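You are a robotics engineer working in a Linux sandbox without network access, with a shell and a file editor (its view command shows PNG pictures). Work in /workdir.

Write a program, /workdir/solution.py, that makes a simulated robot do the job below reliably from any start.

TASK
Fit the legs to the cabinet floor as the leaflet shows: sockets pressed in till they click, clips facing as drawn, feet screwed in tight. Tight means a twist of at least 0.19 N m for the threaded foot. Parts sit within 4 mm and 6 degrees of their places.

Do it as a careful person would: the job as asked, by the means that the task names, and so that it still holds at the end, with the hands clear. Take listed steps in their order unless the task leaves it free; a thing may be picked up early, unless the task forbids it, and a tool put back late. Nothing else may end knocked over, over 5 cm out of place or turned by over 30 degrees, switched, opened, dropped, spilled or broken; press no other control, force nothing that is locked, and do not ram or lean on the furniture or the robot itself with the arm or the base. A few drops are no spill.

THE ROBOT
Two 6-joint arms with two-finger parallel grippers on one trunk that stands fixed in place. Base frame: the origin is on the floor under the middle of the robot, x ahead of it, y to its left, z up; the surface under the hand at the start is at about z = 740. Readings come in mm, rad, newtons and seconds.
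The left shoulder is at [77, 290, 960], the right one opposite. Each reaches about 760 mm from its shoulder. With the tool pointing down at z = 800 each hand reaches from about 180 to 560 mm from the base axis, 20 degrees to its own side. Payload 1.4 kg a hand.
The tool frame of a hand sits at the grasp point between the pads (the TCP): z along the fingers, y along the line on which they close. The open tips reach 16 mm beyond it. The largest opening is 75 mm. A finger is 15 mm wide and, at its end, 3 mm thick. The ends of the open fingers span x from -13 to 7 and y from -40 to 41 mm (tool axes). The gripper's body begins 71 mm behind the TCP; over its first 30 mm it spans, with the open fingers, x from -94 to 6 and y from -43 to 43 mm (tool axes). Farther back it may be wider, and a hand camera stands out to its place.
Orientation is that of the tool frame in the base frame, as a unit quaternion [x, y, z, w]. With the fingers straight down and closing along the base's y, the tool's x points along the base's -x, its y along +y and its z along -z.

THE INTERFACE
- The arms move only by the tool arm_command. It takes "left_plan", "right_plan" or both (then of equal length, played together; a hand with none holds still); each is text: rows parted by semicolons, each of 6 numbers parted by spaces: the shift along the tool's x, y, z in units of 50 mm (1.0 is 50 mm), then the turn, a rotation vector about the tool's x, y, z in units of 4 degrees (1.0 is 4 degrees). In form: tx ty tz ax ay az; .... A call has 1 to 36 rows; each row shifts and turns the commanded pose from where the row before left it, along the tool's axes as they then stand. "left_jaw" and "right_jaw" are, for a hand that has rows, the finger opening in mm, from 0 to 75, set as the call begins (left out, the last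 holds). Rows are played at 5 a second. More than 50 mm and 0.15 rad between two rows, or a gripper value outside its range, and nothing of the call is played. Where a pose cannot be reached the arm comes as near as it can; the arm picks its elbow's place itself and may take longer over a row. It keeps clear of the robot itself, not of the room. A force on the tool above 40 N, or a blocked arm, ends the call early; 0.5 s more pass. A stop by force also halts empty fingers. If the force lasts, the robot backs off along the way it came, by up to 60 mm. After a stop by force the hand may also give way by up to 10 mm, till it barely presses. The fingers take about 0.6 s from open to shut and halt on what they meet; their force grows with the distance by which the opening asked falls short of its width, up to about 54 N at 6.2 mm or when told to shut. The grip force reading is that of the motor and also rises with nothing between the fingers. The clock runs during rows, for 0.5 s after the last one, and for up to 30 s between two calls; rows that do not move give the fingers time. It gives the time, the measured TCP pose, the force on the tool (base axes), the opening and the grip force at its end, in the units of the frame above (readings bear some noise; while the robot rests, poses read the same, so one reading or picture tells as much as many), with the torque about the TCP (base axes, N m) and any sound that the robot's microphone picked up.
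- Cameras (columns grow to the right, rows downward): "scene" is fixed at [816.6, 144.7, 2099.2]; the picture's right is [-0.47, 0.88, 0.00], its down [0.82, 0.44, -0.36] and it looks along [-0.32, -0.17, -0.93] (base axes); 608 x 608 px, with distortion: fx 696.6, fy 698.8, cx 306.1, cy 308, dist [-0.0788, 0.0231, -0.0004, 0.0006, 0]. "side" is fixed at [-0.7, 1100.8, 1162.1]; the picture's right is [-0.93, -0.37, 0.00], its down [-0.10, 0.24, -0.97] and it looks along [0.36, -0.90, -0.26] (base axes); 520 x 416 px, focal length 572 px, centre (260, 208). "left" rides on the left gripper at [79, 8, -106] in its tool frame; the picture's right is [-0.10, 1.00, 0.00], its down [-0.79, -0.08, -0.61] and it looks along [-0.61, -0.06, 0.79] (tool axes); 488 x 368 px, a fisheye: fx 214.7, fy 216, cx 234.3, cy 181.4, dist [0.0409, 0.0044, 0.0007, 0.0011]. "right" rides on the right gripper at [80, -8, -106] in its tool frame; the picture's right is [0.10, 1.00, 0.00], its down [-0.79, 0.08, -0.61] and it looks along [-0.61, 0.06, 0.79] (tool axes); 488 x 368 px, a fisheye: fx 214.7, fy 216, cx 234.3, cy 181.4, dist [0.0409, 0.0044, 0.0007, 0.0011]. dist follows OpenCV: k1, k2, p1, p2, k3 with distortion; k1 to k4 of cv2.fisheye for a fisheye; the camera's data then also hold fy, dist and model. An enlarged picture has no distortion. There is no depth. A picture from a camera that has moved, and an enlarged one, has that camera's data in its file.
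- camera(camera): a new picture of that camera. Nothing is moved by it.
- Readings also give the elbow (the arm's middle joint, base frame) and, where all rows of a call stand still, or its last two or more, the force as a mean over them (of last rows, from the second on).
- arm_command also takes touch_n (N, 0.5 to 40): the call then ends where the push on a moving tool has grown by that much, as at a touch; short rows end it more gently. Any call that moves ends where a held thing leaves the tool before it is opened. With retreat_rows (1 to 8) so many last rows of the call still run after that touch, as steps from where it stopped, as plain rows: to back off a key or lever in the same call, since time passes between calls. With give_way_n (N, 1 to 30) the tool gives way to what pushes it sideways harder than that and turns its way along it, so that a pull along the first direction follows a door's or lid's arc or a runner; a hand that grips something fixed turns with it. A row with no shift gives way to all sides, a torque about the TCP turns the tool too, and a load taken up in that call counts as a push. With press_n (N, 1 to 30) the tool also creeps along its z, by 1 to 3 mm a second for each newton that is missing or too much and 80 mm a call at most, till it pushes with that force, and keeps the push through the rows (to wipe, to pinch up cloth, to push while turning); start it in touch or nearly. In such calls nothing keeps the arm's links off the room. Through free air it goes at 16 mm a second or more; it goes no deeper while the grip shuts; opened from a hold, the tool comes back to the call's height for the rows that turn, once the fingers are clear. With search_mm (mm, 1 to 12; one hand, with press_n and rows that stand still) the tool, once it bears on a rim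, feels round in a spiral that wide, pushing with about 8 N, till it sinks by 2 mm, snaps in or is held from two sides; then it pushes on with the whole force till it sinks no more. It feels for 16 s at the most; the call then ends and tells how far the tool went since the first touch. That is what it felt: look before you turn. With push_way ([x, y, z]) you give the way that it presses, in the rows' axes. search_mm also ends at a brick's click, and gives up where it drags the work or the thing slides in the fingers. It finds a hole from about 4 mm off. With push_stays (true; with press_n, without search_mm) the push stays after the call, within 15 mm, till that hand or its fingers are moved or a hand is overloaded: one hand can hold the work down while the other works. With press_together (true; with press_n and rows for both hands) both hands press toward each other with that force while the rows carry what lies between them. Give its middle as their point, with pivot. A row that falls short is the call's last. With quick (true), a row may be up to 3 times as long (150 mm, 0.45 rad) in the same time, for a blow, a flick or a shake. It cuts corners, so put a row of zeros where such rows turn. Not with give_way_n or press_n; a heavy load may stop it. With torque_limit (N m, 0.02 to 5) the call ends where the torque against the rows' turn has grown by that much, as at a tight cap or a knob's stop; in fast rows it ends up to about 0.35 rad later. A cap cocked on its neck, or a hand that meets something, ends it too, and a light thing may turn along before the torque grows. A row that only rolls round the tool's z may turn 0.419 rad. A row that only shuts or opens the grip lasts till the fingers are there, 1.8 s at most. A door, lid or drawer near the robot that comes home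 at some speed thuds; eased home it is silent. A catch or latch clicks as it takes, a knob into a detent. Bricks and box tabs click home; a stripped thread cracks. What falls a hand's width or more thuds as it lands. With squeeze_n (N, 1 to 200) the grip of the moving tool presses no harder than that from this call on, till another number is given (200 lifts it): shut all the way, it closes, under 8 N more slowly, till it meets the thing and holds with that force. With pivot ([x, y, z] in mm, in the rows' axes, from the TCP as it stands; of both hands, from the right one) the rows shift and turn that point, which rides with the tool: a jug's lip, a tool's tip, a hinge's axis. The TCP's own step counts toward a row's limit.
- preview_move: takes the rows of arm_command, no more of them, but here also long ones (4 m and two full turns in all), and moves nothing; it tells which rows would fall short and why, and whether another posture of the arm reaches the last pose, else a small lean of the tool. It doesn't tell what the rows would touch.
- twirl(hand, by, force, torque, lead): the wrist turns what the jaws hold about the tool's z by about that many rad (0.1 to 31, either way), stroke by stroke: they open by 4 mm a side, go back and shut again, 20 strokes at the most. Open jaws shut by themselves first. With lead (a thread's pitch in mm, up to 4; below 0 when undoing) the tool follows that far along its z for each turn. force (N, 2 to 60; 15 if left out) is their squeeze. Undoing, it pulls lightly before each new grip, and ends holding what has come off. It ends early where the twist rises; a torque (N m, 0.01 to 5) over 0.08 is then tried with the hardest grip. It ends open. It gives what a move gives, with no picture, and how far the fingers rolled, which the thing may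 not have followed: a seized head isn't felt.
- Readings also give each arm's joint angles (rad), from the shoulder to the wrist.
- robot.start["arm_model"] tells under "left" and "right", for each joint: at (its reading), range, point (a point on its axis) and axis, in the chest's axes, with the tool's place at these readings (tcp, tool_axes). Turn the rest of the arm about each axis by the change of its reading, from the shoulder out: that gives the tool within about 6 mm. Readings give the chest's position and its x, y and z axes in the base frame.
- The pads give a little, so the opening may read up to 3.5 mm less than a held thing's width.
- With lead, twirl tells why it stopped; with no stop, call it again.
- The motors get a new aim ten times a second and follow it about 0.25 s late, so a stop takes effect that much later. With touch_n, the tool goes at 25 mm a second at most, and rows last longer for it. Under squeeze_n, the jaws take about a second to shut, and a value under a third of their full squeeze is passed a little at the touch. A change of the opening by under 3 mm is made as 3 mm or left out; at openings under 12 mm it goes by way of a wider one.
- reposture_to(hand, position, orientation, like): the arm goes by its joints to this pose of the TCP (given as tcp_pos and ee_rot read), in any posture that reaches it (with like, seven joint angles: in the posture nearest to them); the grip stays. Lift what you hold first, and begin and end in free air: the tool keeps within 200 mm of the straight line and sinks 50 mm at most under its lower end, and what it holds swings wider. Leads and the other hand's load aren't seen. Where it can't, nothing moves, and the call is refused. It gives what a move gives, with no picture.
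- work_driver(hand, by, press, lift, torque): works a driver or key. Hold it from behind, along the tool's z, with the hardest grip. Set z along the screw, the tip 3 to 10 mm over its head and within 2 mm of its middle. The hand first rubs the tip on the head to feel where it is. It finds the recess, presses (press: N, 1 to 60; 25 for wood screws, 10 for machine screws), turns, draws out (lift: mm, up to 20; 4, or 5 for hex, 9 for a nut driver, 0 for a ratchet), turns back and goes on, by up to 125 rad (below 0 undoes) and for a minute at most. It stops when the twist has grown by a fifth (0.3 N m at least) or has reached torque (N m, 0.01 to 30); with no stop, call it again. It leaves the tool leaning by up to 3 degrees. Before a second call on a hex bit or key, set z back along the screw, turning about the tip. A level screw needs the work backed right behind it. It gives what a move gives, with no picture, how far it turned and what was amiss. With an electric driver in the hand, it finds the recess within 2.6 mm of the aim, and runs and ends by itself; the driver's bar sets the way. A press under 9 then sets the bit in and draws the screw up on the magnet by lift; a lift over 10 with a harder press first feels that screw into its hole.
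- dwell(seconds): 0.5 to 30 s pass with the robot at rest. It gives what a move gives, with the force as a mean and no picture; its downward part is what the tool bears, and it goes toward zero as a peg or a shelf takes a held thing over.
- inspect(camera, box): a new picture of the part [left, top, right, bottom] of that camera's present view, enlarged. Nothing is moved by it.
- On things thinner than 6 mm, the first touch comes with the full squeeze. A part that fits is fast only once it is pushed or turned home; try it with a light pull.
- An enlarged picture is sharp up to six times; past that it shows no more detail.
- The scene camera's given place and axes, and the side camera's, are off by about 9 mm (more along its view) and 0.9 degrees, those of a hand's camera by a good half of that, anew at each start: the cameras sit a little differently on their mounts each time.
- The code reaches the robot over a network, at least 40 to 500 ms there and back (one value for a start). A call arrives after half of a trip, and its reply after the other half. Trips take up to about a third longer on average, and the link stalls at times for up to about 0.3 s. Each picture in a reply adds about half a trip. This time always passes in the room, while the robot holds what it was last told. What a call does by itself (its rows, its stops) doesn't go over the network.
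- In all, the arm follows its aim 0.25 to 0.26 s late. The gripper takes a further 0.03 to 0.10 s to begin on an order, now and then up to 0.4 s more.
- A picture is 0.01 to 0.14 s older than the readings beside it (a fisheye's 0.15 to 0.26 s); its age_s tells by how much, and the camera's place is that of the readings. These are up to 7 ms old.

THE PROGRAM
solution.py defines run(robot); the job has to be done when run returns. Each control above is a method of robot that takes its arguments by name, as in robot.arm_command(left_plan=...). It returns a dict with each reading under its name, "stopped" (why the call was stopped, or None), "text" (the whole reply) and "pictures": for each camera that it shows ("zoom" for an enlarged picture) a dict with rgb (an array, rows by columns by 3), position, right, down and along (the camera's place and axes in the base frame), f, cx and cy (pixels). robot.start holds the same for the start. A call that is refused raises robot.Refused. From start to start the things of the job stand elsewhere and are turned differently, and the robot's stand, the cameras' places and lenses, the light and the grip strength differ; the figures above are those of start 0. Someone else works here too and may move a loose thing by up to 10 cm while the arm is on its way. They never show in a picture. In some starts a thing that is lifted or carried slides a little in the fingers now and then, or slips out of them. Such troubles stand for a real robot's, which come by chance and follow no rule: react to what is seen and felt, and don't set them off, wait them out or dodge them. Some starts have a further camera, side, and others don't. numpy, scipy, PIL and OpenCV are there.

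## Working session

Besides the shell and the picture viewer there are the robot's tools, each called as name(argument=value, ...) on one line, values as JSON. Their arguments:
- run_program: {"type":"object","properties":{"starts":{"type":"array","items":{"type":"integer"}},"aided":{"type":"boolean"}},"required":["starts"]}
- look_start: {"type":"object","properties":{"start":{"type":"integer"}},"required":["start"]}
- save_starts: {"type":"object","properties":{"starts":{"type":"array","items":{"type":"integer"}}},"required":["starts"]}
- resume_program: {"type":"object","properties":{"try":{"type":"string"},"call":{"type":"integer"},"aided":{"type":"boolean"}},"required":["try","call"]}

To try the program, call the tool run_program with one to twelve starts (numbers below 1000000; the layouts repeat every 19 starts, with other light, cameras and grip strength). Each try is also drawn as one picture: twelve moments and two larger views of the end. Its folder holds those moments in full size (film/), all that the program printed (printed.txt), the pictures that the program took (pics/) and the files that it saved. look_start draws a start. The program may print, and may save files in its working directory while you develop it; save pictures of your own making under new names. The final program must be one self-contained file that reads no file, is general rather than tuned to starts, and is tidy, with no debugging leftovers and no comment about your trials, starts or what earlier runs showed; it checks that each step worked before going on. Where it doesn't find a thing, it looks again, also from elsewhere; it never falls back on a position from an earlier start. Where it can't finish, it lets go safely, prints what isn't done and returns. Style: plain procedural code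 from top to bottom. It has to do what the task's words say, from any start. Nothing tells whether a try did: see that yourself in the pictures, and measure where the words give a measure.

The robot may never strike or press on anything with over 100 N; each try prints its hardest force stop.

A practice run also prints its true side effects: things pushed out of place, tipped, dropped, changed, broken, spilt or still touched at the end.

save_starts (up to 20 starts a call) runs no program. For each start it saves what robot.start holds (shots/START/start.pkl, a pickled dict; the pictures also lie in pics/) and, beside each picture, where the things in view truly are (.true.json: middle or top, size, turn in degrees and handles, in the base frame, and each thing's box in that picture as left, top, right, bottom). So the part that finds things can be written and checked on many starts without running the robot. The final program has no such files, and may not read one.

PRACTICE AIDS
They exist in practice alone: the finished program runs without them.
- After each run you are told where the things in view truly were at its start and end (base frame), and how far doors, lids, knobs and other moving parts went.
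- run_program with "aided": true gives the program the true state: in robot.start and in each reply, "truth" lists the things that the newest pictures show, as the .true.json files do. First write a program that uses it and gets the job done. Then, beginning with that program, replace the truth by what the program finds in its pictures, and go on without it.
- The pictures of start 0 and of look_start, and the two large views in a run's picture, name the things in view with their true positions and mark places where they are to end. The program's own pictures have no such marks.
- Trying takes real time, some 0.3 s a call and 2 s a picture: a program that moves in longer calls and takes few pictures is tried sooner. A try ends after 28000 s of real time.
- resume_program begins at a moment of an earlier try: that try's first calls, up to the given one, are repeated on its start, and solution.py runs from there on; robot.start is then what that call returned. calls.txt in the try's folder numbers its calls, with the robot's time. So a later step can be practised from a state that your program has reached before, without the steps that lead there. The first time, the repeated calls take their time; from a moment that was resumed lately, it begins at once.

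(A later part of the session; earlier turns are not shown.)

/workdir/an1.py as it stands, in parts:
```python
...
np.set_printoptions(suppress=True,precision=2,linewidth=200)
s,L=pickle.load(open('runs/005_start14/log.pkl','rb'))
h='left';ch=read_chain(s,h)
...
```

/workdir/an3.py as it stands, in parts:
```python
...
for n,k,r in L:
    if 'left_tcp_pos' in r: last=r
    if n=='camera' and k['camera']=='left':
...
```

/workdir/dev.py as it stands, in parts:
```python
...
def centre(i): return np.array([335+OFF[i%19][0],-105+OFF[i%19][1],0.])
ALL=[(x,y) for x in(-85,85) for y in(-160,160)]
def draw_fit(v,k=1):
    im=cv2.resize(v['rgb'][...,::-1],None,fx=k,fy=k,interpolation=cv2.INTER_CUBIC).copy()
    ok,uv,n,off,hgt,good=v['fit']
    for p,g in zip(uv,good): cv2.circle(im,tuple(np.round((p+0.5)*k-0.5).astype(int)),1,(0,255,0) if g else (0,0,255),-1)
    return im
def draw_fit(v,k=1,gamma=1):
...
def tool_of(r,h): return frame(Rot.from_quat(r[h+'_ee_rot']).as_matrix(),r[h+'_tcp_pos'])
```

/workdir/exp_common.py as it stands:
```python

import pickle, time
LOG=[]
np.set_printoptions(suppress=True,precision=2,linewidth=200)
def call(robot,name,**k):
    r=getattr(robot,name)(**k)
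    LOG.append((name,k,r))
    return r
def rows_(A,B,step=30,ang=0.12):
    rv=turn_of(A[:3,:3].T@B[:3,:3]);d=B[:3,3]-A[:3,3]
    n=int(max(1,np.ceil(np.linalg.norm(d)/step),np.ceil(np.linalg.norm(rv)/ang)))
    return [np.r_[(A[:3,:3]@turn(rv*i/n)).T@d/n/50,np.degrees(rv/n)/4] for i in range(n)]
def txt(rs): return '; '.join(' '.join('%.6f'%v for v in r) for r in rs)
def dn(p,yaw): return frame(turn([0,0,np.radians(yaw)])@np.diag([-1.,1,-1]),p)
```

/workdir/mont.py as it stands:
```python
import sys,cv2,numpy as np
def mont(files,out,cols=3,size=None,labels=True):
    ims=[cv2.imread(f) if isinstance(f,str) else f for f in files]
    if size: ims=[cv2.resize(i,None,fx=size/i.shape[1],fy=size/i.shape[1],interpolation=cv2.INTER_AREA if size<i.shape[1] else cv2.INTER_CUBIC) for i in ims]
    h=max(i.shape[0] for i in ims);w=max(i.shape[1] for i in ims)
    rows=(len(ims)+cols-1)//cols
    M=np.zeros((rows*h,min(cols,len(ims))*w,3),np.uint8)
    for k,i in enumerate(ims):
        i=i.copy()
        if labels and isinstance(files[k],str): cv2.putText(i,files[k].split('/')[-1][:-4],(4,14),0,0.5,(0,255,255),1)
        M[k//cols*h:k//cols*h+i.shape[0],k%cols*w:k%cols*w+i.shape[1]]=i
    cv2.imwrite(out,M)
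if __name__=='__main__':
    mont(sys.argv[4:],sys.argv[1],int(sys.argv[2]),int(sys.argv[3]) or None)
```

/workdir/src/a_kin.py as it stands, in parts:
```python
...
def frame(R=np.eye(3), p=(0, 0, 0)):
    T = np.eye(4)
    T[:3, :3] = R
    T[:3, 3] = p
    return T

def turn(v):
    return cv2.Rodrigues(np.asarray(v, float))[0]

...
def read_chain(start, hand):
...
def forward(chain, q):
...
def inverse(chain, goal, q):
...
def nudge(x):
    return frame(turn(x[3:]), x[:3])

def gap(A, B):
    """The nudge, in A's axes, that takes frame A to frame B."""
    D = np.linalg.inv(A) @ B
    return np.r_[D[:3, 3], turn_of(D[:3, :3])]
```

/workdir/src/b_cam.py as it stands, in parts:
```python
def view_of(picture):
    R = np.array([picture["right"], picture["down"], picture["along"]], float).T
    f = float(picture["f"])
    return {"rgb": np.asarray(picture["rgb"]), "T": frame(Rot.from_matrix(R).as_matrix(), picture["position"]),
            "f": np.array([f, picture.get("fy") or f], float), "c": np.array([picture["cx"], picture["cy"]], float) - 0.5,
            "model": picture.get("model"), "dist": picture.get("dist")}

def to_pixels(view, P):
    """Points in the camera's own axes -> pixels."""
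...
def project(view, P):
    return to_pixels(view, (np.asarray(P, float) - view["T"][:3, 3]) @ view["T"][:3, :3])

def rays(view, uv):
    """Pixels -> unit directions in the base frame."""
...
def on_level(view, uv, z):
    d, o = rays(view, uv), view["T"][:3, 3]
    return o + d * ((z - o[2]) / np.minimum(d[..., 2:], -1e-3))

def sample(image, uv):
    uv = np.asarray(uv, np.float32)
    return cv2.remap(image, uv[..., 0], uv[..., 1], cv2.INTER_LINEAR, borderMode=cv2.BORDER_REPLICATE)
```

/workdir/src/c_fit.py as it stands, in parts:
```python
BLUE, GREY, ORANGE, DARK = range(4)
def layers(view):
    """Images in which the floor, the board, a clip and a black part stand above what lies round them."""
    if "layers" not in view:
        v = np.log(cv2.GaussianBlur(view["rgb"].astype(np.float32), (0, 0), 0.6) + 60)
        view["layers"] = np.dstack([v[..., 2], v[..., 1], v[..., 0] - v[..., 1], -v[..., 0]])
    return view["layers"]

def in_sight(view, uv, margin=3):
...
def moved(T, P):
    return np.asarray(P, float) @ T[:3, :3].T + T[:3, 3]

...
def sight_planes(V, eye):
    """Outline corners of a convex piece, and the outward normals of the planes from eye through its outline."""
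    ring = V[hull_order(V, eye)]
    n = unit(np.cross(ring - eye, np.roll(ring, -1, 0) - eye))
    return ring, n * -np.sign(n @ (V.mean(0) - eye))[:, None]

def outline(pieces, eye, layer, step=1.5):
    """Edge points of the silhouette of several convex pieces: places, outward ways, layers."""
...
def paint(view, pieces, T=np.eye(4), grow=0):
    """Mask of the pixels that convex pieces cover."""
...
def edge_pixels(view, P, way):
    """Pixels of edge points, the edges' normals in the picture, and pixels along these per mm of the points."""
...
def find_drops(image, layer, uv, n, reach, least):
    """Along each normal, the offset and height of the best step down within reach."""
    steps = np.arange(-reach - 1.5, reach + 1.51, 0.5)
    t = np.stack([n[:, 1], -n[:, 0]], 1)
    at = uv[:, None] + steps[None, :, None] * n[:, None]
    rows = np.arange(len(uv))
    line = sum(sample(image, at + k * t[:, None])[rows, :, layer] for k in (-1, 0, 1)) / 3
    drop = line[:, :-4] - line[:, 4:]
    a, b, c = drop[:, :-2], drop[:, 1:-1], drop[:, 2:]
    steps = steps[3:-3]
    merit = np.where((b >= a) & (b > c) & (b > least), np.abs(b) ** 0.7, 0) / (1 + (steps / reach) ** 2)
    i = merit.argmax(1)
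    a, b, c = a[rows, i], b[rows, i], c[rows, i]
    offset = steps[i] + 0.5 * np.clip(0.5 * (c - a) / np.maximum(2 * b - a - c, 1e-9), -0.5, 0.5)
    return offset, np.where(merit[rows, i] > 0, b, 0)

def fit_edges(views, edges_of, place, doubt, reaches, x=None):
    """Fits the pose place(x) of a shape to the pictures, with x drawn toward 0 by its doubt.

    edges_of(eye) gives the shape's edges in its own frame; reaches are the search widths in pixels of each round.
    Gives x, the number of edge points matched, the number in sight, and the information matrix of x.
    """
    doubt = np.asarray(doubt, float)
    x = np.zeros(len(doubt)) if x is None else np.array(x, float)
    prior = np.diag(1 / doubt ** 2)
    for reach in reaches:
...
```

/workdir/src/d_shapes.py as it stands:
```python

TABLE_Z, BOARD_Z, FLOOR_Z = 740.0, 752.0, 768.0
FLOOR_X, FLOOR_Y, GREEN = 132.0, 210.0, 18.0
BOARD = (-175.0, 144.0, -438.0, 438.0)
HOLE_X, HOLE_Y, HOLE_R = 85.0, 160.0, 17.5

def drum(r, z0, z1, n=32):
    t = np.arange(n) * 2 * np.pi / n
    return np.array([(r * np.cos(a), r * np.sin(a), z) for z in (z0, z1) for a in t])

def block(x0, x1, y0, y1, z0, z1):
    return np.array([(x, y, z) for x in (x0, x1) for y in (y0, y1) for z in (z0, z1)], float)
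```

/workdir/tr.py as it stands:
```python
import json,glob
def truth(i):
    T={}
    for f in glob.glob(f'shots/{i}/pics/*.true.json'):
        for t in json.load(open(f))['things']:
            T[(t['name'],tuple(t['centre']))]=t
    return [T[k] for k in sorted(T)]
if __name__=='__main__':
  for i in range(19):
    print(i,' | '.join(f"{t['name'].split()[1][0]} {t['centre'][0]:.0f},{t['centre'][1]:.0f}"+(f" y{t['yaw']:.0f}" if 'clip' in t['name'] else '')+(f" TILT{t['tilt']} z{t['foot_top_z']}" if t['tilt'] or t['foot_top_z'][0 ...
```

View /workdir/v/m6.png

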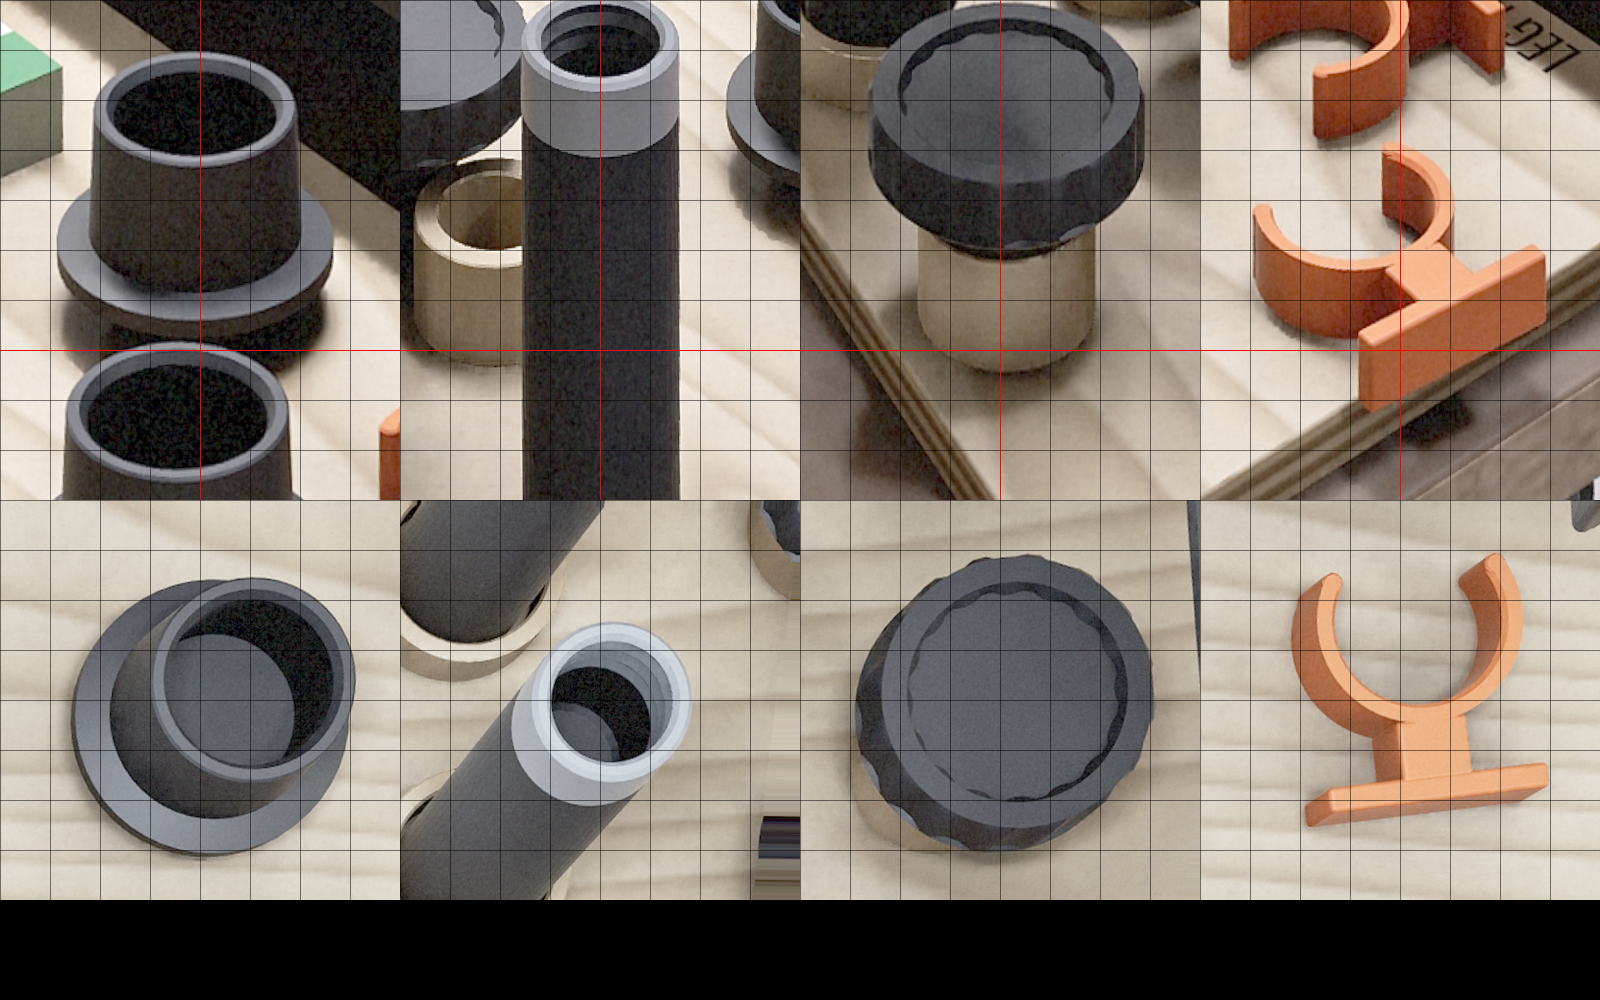

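```bash
cd /workdir
cat >> src/d_shapes.py <<'E'

FINGER = [(16, -4, 6.5, 2.8), (-12, -22, 9, 9), (-50, -47, 11, 30)]

def finger_pieces(opening):
    """Both fingers in the tool frame, from sections of (z, back x, front x, thickness)."""
    rings = [[(x, opening / 2 + y, z) for x in (back, front) for y in (0, thick)] for z, back, front, thick in FINGER]
    return [np.array(a + b) * [1, side, 1] for side in (-1, 1) for a, b in zip(rings, rings[1:])]

def hand_pieces(opening):
    wide = max(opening / 2 + 31, 45)
    return finger_pieces(opening) + [block(-70, 11, side * opening / 2, side * (opening / 2 + 31), -68, -50) for side in (-1, 1)] + [
        block(-90, 11, -wide, wide, -68, -57), block(-94, 6, -43, 43, -101, -68), drum(30, -200, -90, 12) - [44, 0, 0]]

def bench_edges(eye, open_holes):
    """Edges of the floor and its board that eye can see, in the floor's frame: places, outward ways, layers."""
    parts = []
    def line(a, b, z, way, layer, step):
        n = int(np.hypot(b[0] - a[0], b[1] - a[1]) / step)
        P = np.linspace([*a, z], [*b, z], n + 2)[1:-1]
        parts.append(np.column_stack([P, np.tile([*way, 0, layer], (n, 1))]))
    white = FLOOR_Y - GREEN
    for s in (-1, 1):
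        line((s * FLOOR_X, -FLOOR_Y), (s * FLOOR_X, white), FLOOR_Z, (s, 0), BLUE, 5)
    line((-FLOOR_X, -FLOOR_Y), (FLOOR_X, -FLOOR_Y), FLOOR_Z, (0, -1), BLUE, 4)
    line((-FLOOR_X, white), (FLOOR_X, white), FLOOR_Z, (0, 1), BLUE, 4)
    x0, x1, y0, y1 = BOARD
    for a, b, way in (((x0, y0), (x0, y1), (-1, 0)), ((x1, y0), (x1, y1), (1, 0)),
                      ((x0, y0), (x1, y0), (0, -1)), ((x0, y1), (x1, y1), (0, 1))):
        line(a, b, BOARD_Z, way, GREY, 6)
    for x, y in open_holes:
        way = drum(1, 0, 0, 24)[:24]
        parts.append(np.column_stack([HOLE_R * way + [x, y, FLOOR_Z], -way, np.full(24, BLUE)]))
    E = np.vstack(parts)
    through = E[:, :2] + (eye[:2] - E[:, :2]) * (FLOOR_Z + 2 - BOARD_Z) / (eye[2] - BOARD_Z)
    E = E[(E[:, 2] > BOARD_Z) | np.any(np.abs(through) > [FLOOR_X + 2, FLOOR_Y + 2], 1)]
    return E[:, :3], E[:, 3:6], E[:, 6].astype(int)
E
cat > an7.py <<'E'
from dev import *
import dev
s,L=pickle.load(open('runs/005_start14/log.pkl','rb'))
def tv(i):
    last=[r for n,k,r in L[:i] if 'left_tcp_pos' in r][-1]
    v=view_of(list(L[i][2]['pictures'].values())[0]);v['T']=np.linalg.inv(tool_of(last,'left'))@v['T'];v['w']=last['left_gripper_width'];return v
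V=[tv(i) for i in(30,34,38,42,43)]
def setp(p): dev.FINGER[:]=[(16,p[0],6.5,p[1]),(p[2],p[3],8.5,p[4]),(-50,p[5],11,p[6])]
def fe(w):
    def f(eye):
        P,way,l=outline(finger_pieces(w),eye,DARK,0.7);ok=(P[:,2]>-32)&((w>5)|(abs(P[:,1])>1.5));return P[ok],way[ok],l[ok]
    return f
p=np.array([-4,2.8,-12,-22,9,-47,30.]);x=np.zeros(6);sd=np.r_[5,5,5,.01,.01,.01]
x,g,m,H=fit_edges(V[:1],fe(V[0]['w']),nudge,sd,(40,30,20,10,6));print(x,g,m)
for it,reach in enumerate((15,10,8,6,4,3,3,3)):
    setp(p);obs=[]
    for v in V:
        P,way,l=fe(v['w'])(moved(np.linalg.inv(nudge(x)),v['T'][:3,3]));T=nudge(x)
        uv,n,G=edge_pixels(v,moved(T,P),way@T[:3,:3].T);ok=in_sight(v,uv)
        off,h=find_drops(layers(v),l[ok],uv[ok],n[ok],reach*v['f'][0]/470,.06);v['fit']=(uv[ok],n[ok],off,h)
        obs.append(rays(v,(uv[ok]+n[ok]*off[:,None])[h>0]))
    def res(z):
        setp(z[6:]);T=nudge(z[:6]);o=[]
        for v,d in zip(V,obs):
            eye=v['T'][:3,3];o.append(np.min([(d@sight_planes(moved(T,Q),eye)[1].T).max(1) for Q in finger_pieces(v['w'])],0)*470)
        return np.r_[np.concatenate(o),z[:6]/sd*2]
    o=least_squares(res,np.r_[x,p],loss='cauchy',x_scale=np.r_[sd,np.ones(7)]);x,p=o.x[:6],o.x[6:]
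print(x[:3],np.degrees(x[3:]),p,np.median(abs(o.fun)))
v=tv(29);v['hidden']=paint(v,hand_pieces(75),nudge(x))
mont([draw_fit(v,1,.6) for v in (V[0],V[2],V[4],v)],'v/m7.png',4)
E
python3 an7.py
```

```text
[ 1.68 -2.04  3.39  0.    0.01 -0.  ] 238 300
[ 6.09 -1.61  3.25] [0.78 2.08 0.98] [ -7.79   1.04 -14.93 -27.47   6.17 -44.57  19.81] 0.6258556586398109
```

View /workdir/v/m7.png

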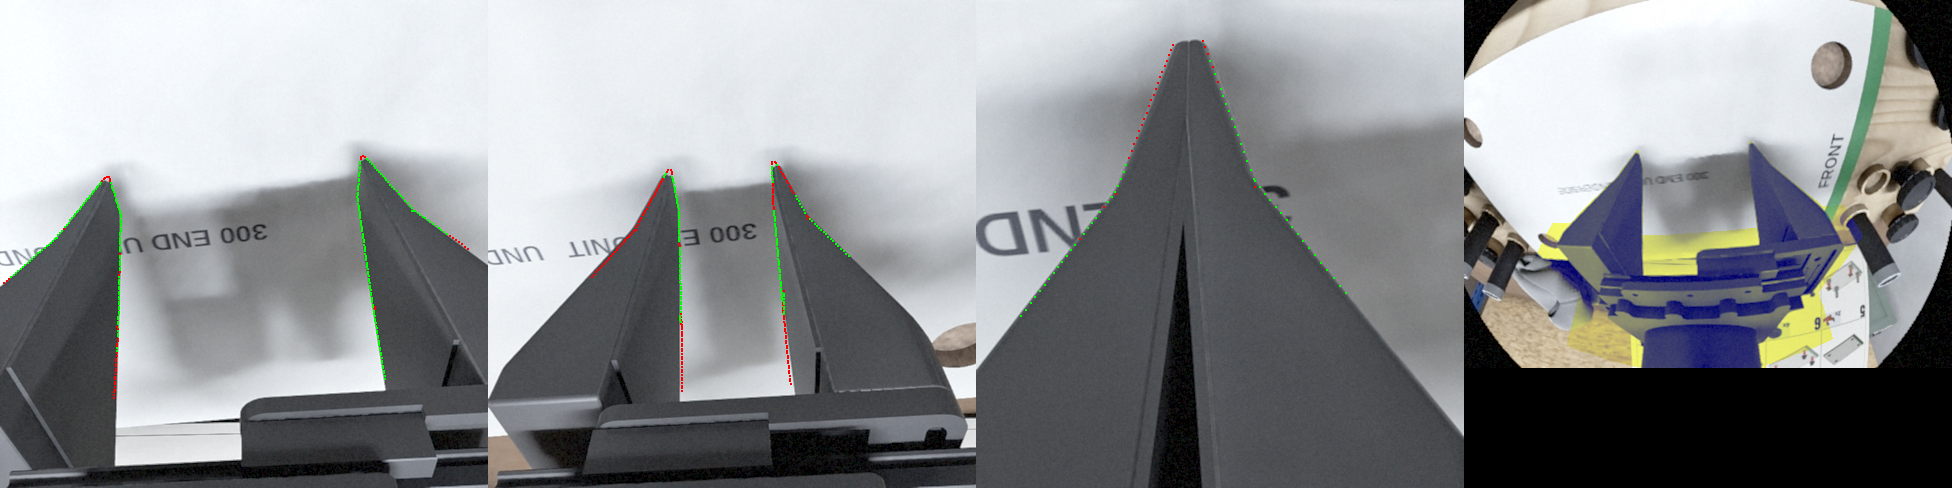

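```bash
cd /workdir && sed -i 's/def setp(p):.*/def setp(p): dev.FINGER[:]=[(16,p[0],5.0,p[1]),(-14,p[3],8.5,p[4]),(-50,-47,11,24)]/; s/P\[:,2\]>-32/P[:,2]>-6/; s/sd=np.r_\[5,5,5,.01,.01,.01\]/sd=np.r_[5,5,5,.001,.001,.004]/; s/,DARK,0.7)/,DARK,0.4)/; s/abs(P\[:,1\])>1.5/abs(P[:,1])>0.8/' an7.py && cat >> an7.py <<'E'
X={'left':[],'right':[]}
for i in range(38):
    s=pickle.load(open(f'shots/{i}/start.pkl','rb'))
    for h in X:
        v=view_of(s['pictures'][h]);v['T']=np.linalg.inv(tool_of(s,h))@v['T']
        best=max((fit_edges([v],fe(75),nudge,sd,(8,5,3,2,2),x=[a,b,0,0,0,0]) for a in(-4,0,4) for b in(-4,0,4)),key=lambda r:r[1])
        if best[1]>0.75*best[2]: X[h].append(best[0])
for h in X: A=np.array(X[h]);print(h,len(A),np.median(A,0)[:3],A.std(0)[:3],np.degrees(A.mean(0)[3:]))
E
python3 an7.py
```

```text
[ 3.01 -2.12  3.97 -0.    0.    0.  ] 222 257
[ 6.56 -1.58  3.15] [ 0.95 -0.    1.05] [-7.19e+00  2.41e+00  9.24e+15 -3.05e+01  4.98e+00 -4.70e+01  3.00e+01] 0.35521805287387487
left 32 [ 2.23  0.31 -2.52] [4.21 2.92 3.87] [ 0.01 -0.   -0.03]
right 24 [ 1.07  1.46 -2.33] [3.24 2.81 4.74] [-0.01 -0.    0.02]
```

```bash
cd /workdir && python3 - <<'E'
import re
t=open('src/d_shapes.py').read()
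t=t.replace("FINGER = [(16, -4, 6.5, 2.8), (-12, -22, 9, 9), (-50, -47, 11, 30)]","FINGER = [(14, -5.7, 6.5, 2.4), (-16, -29, 10, 5.5), (-54, -50, 12, 25)]\nSLAB = (-150.0, 130.0, -450.0, 450.0, 830.0, 895.0)")
a=t.index("def hand_pieces");b=t.index("def bench_edges")
t=t[:a]+'''def hand_pieces(opening):
    wide = opening / 2 + 26
    return finger_pieces(opening) + [block(-70, 12, side * opening / 2, side * wide, -68, -54) for side in (-1, 1)] + [
        block(-70, 11, -wide, wide, -68, -58), block(-94, 6, -43, 43, -101, -68), drum(30, -200, -90, 12) - [44, 0, 0]]

'''+t[b:]
open('src/d_shapes.py','w').write(t)
E
cat > src/e_locate.py <<'E'

def locate(view, bench, open_holes, doubt, sweep=0.0, about=np.eye(4)):
    """Corrects a camera's pose by the floor's and the board's edges in its picture.

    The doubt is that of a nudge of the frame `about` that rides with the camera; sweep is a turn to search over.
    Gives the edge points matched, those in sight and the nudge's information matrix.
    """
    pivot = view["T"] @ about
    edges = bench_edges(moved(np.linalg.inv(bench), view["T"][:3, 3]), open_holes)
    place = lambda x: pivot @ np.linalg.inv(pivot @ nudge(x)) @ bench
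    starts = [np.zeros(6)]
    if sweep:
        P, way, layer = (e[::2] for e in edges)
        uv, n, _ = edge_pixels(view, moved(bench, P), way @ bench[:3, :3].T)
        C = moved(np.linalg.inv(view["T"]) @ bench, P)
        step = 4 / view["f"][0]
        across = np.arange(-sweep, sweep + 1e-6, step)
        turns = np.array([(a, b, c) for a in across for b in across for c in np.linspace(-0.6, 0.6, 5) * sweep])
        uv = to_pixels(view, C @ Rot.from_rotvec(turns).as_matrix())
        drop = (sample(layers(view), uv - 4 * n) - sample(layers(view), uv + 4 * n))[:, np.arange(len(P)), layer]
        merit = np.sum(np.clip(drop, -0.3, 0.3) * in_sight(view, uv), 1)
        for _ in range(5):
            best = turns[merit.argmax()]
            starts.append(gap(pivot, view["T"] @ frame(turn(best)) @ about))
            merit[np.linalg.norm(turns - best, axis=1) < 2.5 * step] = -1e9
    ways = [(14, 10, 8, 6, 4, 3, 2, 2)] if sweep else [(9, 6, 4, 3, 2, 2), (4, 3, 2, 2)]
    x, matched, seen, H = max((fit_edges([view], lambda eye: edges, place, doubt, reaches, x) for x in starts for reaches in ways),
                              key=lambda fit: fit[1])
    fit_edges([view], lambda eye: edges, place, doubt, (2,), x)  #DEV
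    view["T"] = pivot @ nudge(x) @ np.linalg.inv(about)
    return matched, seen, H
E
cat > an8.py <<'E'
from dev import *
import dev
V=[]
s,L=pickle.load(open('runs/005_start14/log.pkl','rb'))
def prep(pic,r,h,i):
    v=view_of(pic);tool=tool_of(r,h);v['tool']=tool;v['T0']=v['T'].copy()
    v['hidden']=paint(v,hand_pieces(r[h+'_gripper_width']),tool,6)|paint(v,[block(*SLAB)],grow=3)
    v['T'][:3,3]-=centre(i);v['g']=locate(v,np.eye(4),ALL,np.r_[[12]*3,[.07]*3],0.14,np.linalg.inv(v['T0'])@tool)[:2];return v
for n,k,r in L:
    if 'left_tcp_pos' in r: last=r
    if n=='camera' and k['camera']=='left': V.append(prep(r['pictures']['left'],last,'left',14))
V=V[:8]+V[13:14]
for i in range(38):
    s=pickle.load(open(f'shots/{i}/start.pkl','rb'))
    for h in('left','right'):
        if abs(s[h+'_tcp_pos'][1]-centre(i)[1])<300: V.append(prep(s['pictures'][h],s,h,i))
    v=view_of(s['pictures']['scene']);v['T'][:3,3]-=centre(i);v['g']=locate(v,np.eye(4),ALL,np.r_[[10]*3,[.015]*3],0.035)[:2];V.append(v)
print([v['g'] for v in V])
mont([draw_fit(v) for v in V[2:6]],'v/m8.png',4)
V=[v for v in V if v['g'][0]>0.5*v['g'][1] and v['g'][0]>180]
def setp(p):
    dev.FLOOR_X,dev.FLOOR_Z,w,dev.HOLE_R=p[:4];dev.FLOOR_Y=p[4];dev.GREEN=p[4]-w;dev.BOARD=tuple(p[5:9]);return [(a*p[9]+p[10],b*160) for a in(-1,1) for b in(-1,1)]
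p=np.array([132,768,192,17.5,210,-175,144,-438,438,85,0,0,0.])
for it in range(3):
    A=np.zeros((13,13));b=np.zeros(13)
    for v in V:
        holes=setp(p);locate(v,np.eye(4),holes,np.r_[[10]*3,[.05]*3])
        eye=v['T'][:3,3];P,way,l=bench_edges(eye,holes);uv,n,G=edge_pixels(v,P,way);ok=in_sight(v,uv);P,way,l,uv,n,G=[a[ok] for a in(P,way,l,uv,n,G)]
        off,h=find_drops(layers(v),l,uv,n,2.5,.1);w=(h>0)*np.maximum(0,1-(off/1.5)**2)**2
        top=P[:,2]>760;hole=top&(abs(P[:,0])<120)&(abs(P[:,1])<185);gw=np.sum(G*way,1);line=top&~hole
        J=np.stack([gw*line*(way[:,0]!=0),G[:,2]*top,gw*line*(way[:,1]>0),-gw*hole,gw*line*(way[:,1]<0),
          G[:,0]*~top*(way[:,0]<0),G[:,0]*~top*(way[:,0]>0),G[:,1]*~top*(way[:,1]<0),G[:,1]*~top*(way[:,1]>0),G[:,0]*hole*np.sign(P[:,0]),G[:,0]*hole,top*1.*(v['model']=='fisheye'),top*1.*(v['model']!='fisheye')],1)
        K=np.hstack([G,np.cross(P-eye,G)]);W=np.sqrt(w)[:,None];K=K*W;J=J*W;o=off*W[:,0]
        Q=np.linalg.qr(K)[0];J-=Q@(Q.T@J);o-=Q@(Q.T@o);A+=J.T@J;b+=J.T@o
    d=np.linalg.solve(A+1e-3*np.eye(13),b);p[:11]+=d[:11];print(len(V),p[:11],d[11:])
E
python3 an8.py
```

```text
[(355, 451), (255, 323), (173, 187), (226, 272), (164, 222), (210, 380), (362, 411), (349, 440), (170, 247), (508, 589), (756, 786), (400, 525), (444, 548), (601, 786), (502, 587), (662, 786), (457, 555), (478, 548), (465, 786), (733, 786), (362, 484), (713, 786), (468, 559), (767, 786), (476, 584), (729, 786), (410, 534), (693, 786), (403, 535), (736, 786), (504, 622), (481, 573), (639, 786), (693, 786), (532, 621), (770, 786), (663, 786), (470, 786), (448, 595), (399, 507), (654, 786), (678, 786), (548, 629), (690, 786), (341, 401), (486, 786), (483, 589), (714, 786), (734, 786), (398, 483), (548, 604), (588, 786), (449, 541), (488, 562), (602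, 786), (507, 603), (530, 786), (467, 576), (668, 786), (499, 585), (713, 786), (456, 575), (590, 786), (457, 564), (413, 535), (717, 786), (663, 786), (513, 602), (722, 786), (650, 786), (536, 625), (741, 786), (634, 786), (402, 491), (435, 515), (618, 786), (447, 565), (684, 786), (675, 786), (504, 607), (675, 786), (431, 633), (678, 786)]
80 [ 131.79  769.93  191.97   17.52  209.89 -175.07  144.46 -440.24  439.59   84.94   -0.21] [0.36 0.26]
80 [ 131.8   769.97  192.05   17.46  209.91 -175.04  144.51 -440.33  439.84   84.93   -0.22] [0.31 0.24]
80 [ 131.79  769.94  192.06   17.46  209.91 -175.03  144.52 -440.34  439.88   84.92   -0.22] [0.32 0.25]
```

View /workdir/v/m8.png

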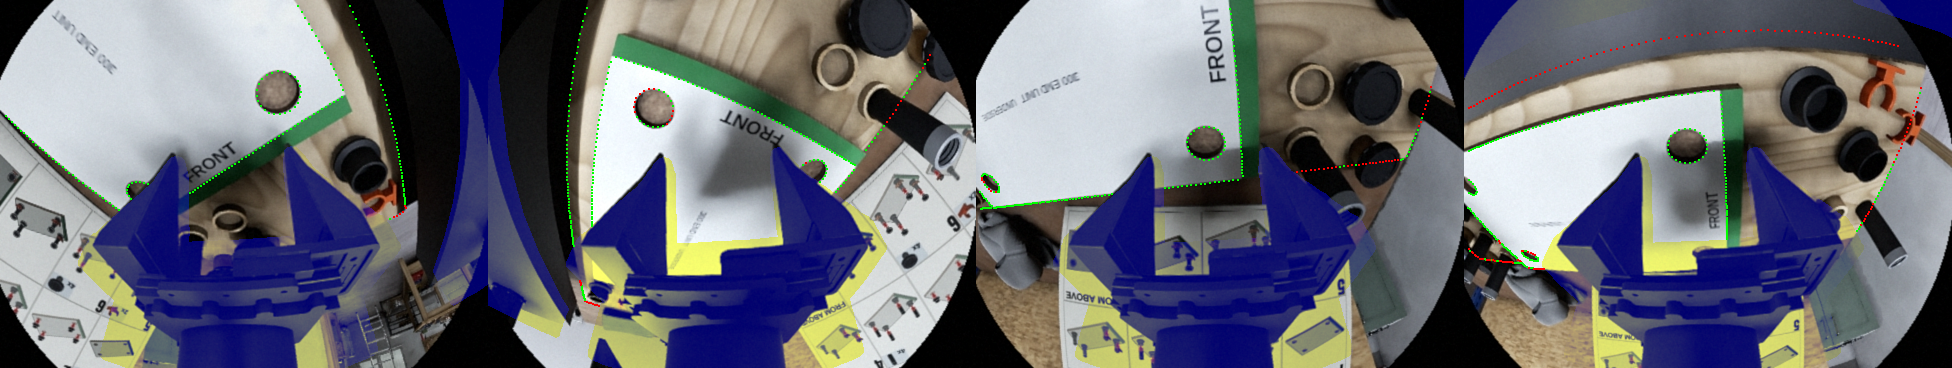

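```bash
cd /workdir && sed -i 's/740.0, 752.0, 768.0/740.0, 752.0, 770.0/; s/BOARD = .*/BOARD = (-175.0, 144.5, -440.0, 440.0)/' src/d_shapes.py && python3 - <<'E'
t=open('src/c_fit.py').read()
a=t.index("    drop = line[:, :-4]");b=t.index("def fit_edges")
t=t[:a]+'''    drop = line[:, :-4] - line[:, 4:]
    a, b, c = drop[:, :-2], drop[:, 1:-1], drop[:, 2:]
    merit = np.where((b >= a) & (b > c) & (b > least), np.abs(b) ** 0.7, 0) / (1 + (steps[3:-3] / reach) ** 2)
    i = merit.argmax(1)
    sign = np.where(layer == DARK, -1, 1)[:, None]
    near = sign * np.exp(sign * line[rows[:, None], i[:, None] + np.arange(7)])
    slope = np.maximum(near[:, :-1] - near[:, 1:], 0) ** 2 + 1e-12
    offset = steps[i + 3] + slope @ np.linspace(-1.25, 1.25, 6) / slope.sum(1)
    return offset, np.where(merit[rows, i] > 0, b[rows, i], 0)

'''+t[b:]
open('src/c_fit.py','w').write(t)
E
python3 an8.py | tail -1; cat > an9.py <<'E'
from dev import *
def sv(i,cam='scene'):
    s=pickle.load(open(f'shots/{i}/start.pkl','rb'));v=view_of(s['pictures'][cam]);locate(v,frame(p=centre(i)),ALL,np.r_[[10]*3,[.015]*3],0.035);return v
for z in(880,893,905):
    print(z,on_level(sv(6),np.array([[139,222],[514,238],[150,142],[504,152]]),z)[:,:2].round().tolist(),on_level(sv(4),np.array([[678-608,997-608]]),z)[:,:2].round(),on_level(sv(0),np.array([[219,152]]),z)[:,:2].round(),on_level(sv(2),np.array([[1577-1216,125],[1668-1216,553]]),z)[:,:2].round().tolist())
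ims=[]
acc=[]
for i in range(19):
    v=sv(i);X,Y=np.meshgrid(np.arange(450,100,-1.),np.arange(520,-620,-1.),indexing='ij')
    im=sample(v['rgb'],project(v,centre(i)+np.stack([X,Y,X*0+740],-1)));im[::50]//=2;im[:,20::100]//=2
    if v['T'][0,3]<420: ims.append(im[::2,::2,::-1])
mont(ims,'v/m9.png',3)
# leaflet corners: triangulate start 14 & 33
import itertools
v=sv(14);print('leaflet low',on_level(v,np.array([[1581-1216,247]]),741)-centre(14))
for z in(900,930,960):print(z,on_level(v,np.array([[1356-1216,86],[1598-1216,101]]),z)-centre(14),on_level(sv(1),np.array([[709-608,398],[918-608,547]]),z)-centre(1))
E
python3 an9.py
```

```text
82 [ 131.68  770.14  191.89   17.68  209.83 -174.74  144.43 -440.05  439.77   84.93   -0.13] [0.27 0.2 ]
880 [[176.0, -417.0], [183.0, 421.0], [-52.0, -432.0], [-57.0, 430.0]] [[-71. 422.]] [[ 187. -417.]] [[166.0, -421.0], [167.0, 400.0]]
893 [[184.0, -411.0], [191.0, 414.0], [-41.0, -426.0], [-46.0, 423.0]] [[-68. 416.]] [[ 193. -411.]] [[169.0, -414.0], [169.0, 399.0]]
905 [[191.0, -406.0], [199.0, 408.0], [-31.0, -420.0], [-35.0, 417.0]] [[-65. 411.]] [[ 200. -406.]] [[171.0, -408.0], [171.0, 397.0]]
leaflet low [[170.43 -72.88 741.  ]]
900 [[ 457.44  363.87  900.  ]
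 [ 402.79 -106.34  900.  ]] [[ 376.   -113.58  900.  ]
 [ 343.15  342.79  900.  ]]
930 [[ 431.54  353.51  930.  ]
 [ 378.72 -101.03  930.  ]] [[ 373.37 -103.97  930.  ]
 [ 341.33  341.32  930.  ]]
960 [[405.64 343.14 960.  ]
 [354.64 -95.73 960.  ]] [[370.75 -94.37 960.  ]
 [339.5  339.86 960.  ]]
```

View /workdir/v/m9.png

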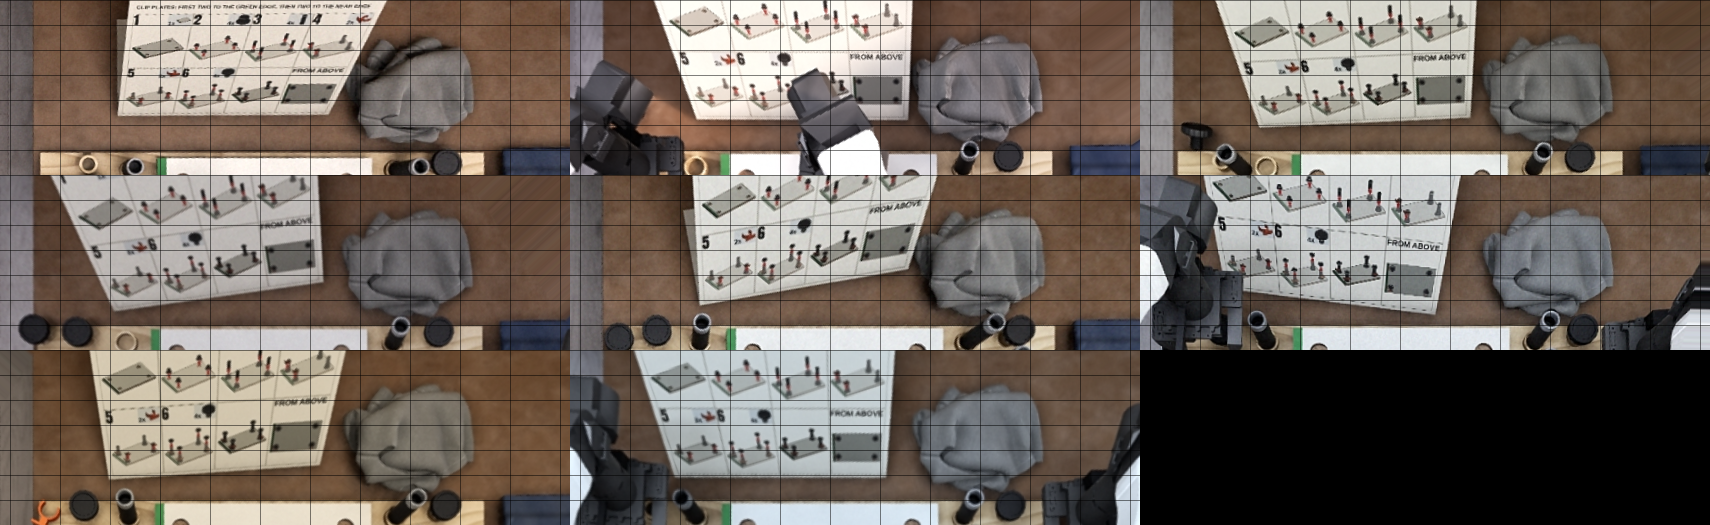

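```bash
cd /workdir
cat > an10.py <<'E'
from dev import *
def sv(i,cam='scene'):
    s=pickle.load(open(f'shots/{i}/start.pkl','rb'));v=view_of(s['pictures'][cam]);g=locate(v,frame(p=centre(i)),ALL,np.r_[[10]*3,[.015]*3],0.035);print(g[:2]);return v
ims=[]
for i,cam in((0,'side'),(19,'side'),(6,'scene'),(2,'scene')):
    v=sv(i,cam);B=block(-80,160,-430,430,800,850);im=v['rgb'][...,::-1].copy();im=(255*(im/255.)**.6).astype(np.uint8)
    for a in range(8):
        for b in(1,2,4):
            if not a&b:
                for u in project(v,np.linspace(B[a],B[a|b],40)):cv2.circle(im,tuple(np.round(u).astype(int)),0,(0,255,255) if B[a][2]>820 else (0,0,255),-1)
    ims.append(im[:416])
mont(ims,'v/m10.png',2)
E
python3 an10.py
```

```text
(492, 711)
(554, 708)
(767, 786)
(661, 786)
```

View /workdir/v/m10.png

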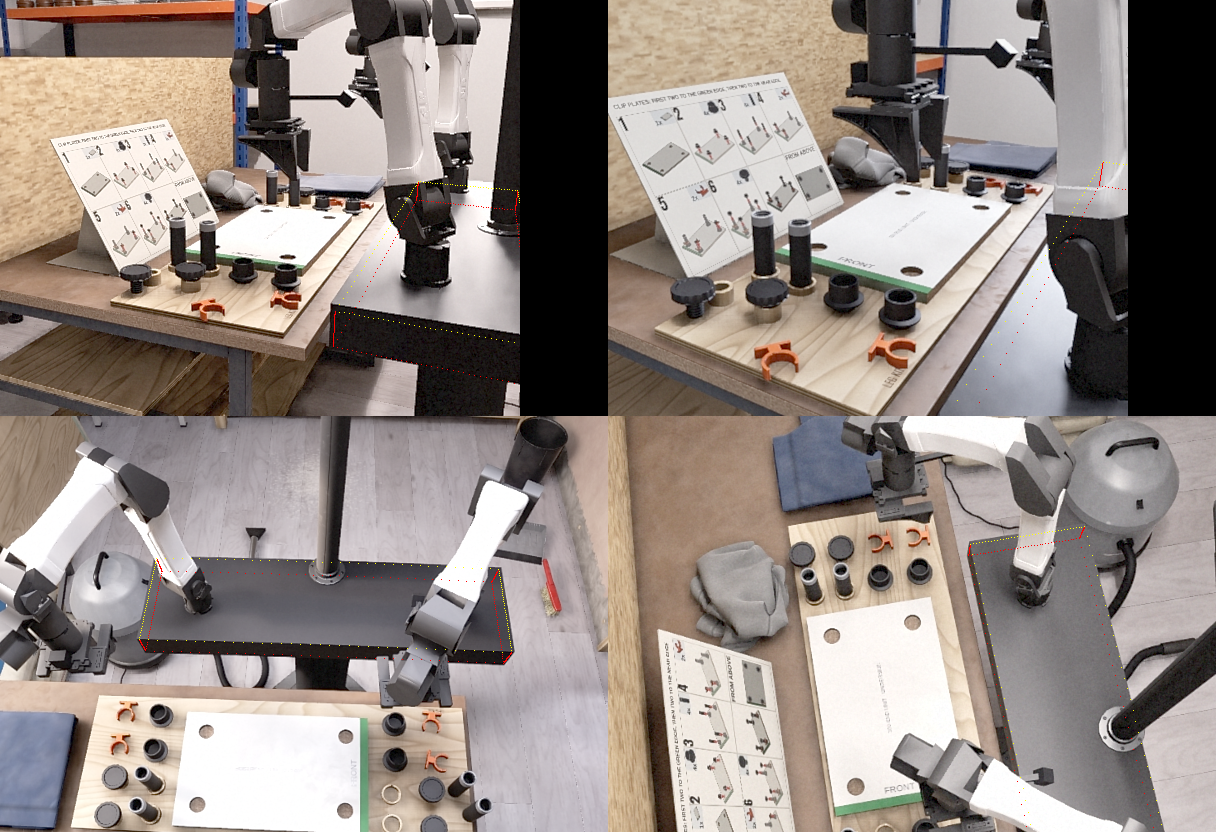

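```bash
cd /workdir && sed -i 's/SLAB = .*/SHELF = (-80.0, 160.0, -430.0, 430.0, 800.0, 850.0)/' src/d_shapes.py && cat src/a_kin.py src/b_cam.py exp_common.py > solution.py; cat >> solution.py <<'E'
def run(robot):
    s=robot.start
    H=('left','right')
    ch={h:read_chain(s,h) for h in H}
    cmd={h:ch[h]['tool'] for h in ch}
    ys=sorted(t['centre'][1] for t in s['truth'] if 'tube' in t['name']);xs=max(t['centre'][0] for t in s['truth'] if 'tube' in t['name'] and t['centre'][1]<0)
    c=np.array([xs-109,ys[0]+262,0]);print(c)
    rng=np.random.default_rng(1)
    def go(h,T,**k):
        r=call(robot,'arm_command',**{h+'_plan':txt(rows_(cmd[h],T,40)+[np.zeros(6)]*3)},**k);cmd[h]=T
        LOG[-1][2]['command']=T
        return r
    go('left',dn([170,520,980],50));go('right',dn([170,-520,980],-50))
    call(robot,'camera',camera='scene')
    for h,sg in(('left',1),('right',-1)):
        go(h,dn(c+[-90,sg*100,930],-sg*20))
        go(h,dn(c+[-90,sg*100,850],-sg*20))
        call(robot,'camera',camera=h);call(robot,'inspect',camera=h,box=[154,101,314,261])
        go(h,dn(c+[-90,sg*100,930],-sg*20))
        n=0
        while n<22:
            p=c+[rng.uniform(-130,90),sg*rng.uniform(0,400 if n%2 else 200),0];p[2]=rng.uniform(900,940)
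            rad=np.degrees(np.arctan2(p[1]-sg*300,p[0]-60))
            T=dn(p,rad+rng.uniform(-70,70))@frame(turn([0,-np.radians(rng.uniform(-10,35)),0]))
            q,e=inverse(ch[h],T,ch[h]['at'])
            if e>0.1 or q[2]<0.6 or q[3]>1.45 or abs(q[5])>1.9 or np.hypot(p[0]-60,p[1]-sg*300)<250:continue
            q0=inverse(ch[h],cmd[h],ch[h]['at'])[0]
            W=[cmd[h]]+[forward(ch[h],q0+(q-q0)*f)[0] for f in np.linspace(0,1,5)[1:]]
            R=sum([rows_(a,b,40) for a,b in zip(W,W[1:])],[])+[np.zeros(6)]*3
            if len(R)>36 or min(w[2,3] for w in W)<895:continue
            r=call(robot,'arm_command',**{h+'_plan':txt(R)});cmd[h]=T;r['command']=T;n+=1
            if 'short' in r['text'] or r['stopped']:print(r['text'])
            call(robot,'camera',camera=h)
        go(h,dn(c+[-90,sg*200,950],0));go(h,dn([170,sg*520,980],50*sg))
    pickle.dump((s,LOG),open('log.pkl','wb'))
E
```

```text
(no output)
```

run_program(starts=[13], aided=true)

```text
start 13: the program ran to its end; ended at 214 s after 105 calls; force stops 0; side effects: none; picture: runs/010_start13/film.png
truly, at the start (base frame, mm): leg tube middle [528.0, 157.0, 804.0], turned -90.0 degrees; leg tube middle [537.0, -416.0, 804.0], turned -24.0 degrees; leg tube middle [594.0, 157.0, 804.0], turned -90.0 degrees; leg tube middle [594.0, -367.0, 804.0], turned -90.0 degrees; kickboard clip middle [355.0, 272.0, 759.0], turned 99.0 degrees; kickboard clip middle [352.0, -465.0, 759.0], turned -92.0 degrees; kickboard clip middle [426.0, 310.0, 759.0], turned -141.0 degrees; kickboard clip middle [435.0, -466.0, 759.0], turned -84.0 degrees; leg socket middle [354.0, 180.0, 772.0], turned -1.0 degrees; threaded foot middle [590.0, 312.0, 774.0], turned 173.0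 degrees; leg socket middle [365.0, -377.0, 772.0], turned -90.0 degrees; threaded foot middle [524.0, -483.0, 774.0], turned 1.0 degrees; leg socket middle [454.0, 185.0, 772.0], turned -171.0 degrees; threaded foot middle [605.0, 240.0, 774.0], turned -90.0 degrees; leg socket middle [450.0, -377.0, 772.0], turned -90.0 degrees; threaded foot middle [605.0, -450.0, 774.0], turned -90.0 degrees
truly, at the end (base frame, mm): leg tube middle [528.0, 157.0, 804.0], turned -90.0 degrees; leg tube middle [537.0, -416.0, 804.0], turned -24.0 degrees; leg tube middle [594.0, 157.0, 804.0], turned -90.0 degrees; leg tube middle [594.0, -367.0, 804.0], turned -90.0 degrees; kickboard clip middle [355.0, 272.0, 759.0], turned 99.0 degrees; kickboard clip middle [352.0, -465.0, 759.0], turned -92.0 degrees; kickboard clip middle [426.0, 310.0, 759.0], turned -141.0 degrees; kickboard clip middle [435.0, -466.0, 759.0], turned -84.0 degrees; leg socket middle [354.0, 180.0, 772.0], turned -1.0 degrees; threaded foot middle [590.0, 312.0, 774.0], turned 173.0 degrees; leg socket middle [365.0, -377.0, 772.0], turned -90.0 degrees; threaded foot middle [524.0, -483.0, 774.0], turned 1.0 degrees; leg socket middle [454.0, 185.0, 772.0], turned -171.0 degrees; threaded foot middle [605.0, 240.0, 774.0], turned -90.0 degrees; leg socket middle [450.0, -377.0, 772.0], turned -90.0 degrees; threaded foot middle [605.0, -450.0, 774.0], turned -90.0 degrees
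[ 485. -154.    0.]
```

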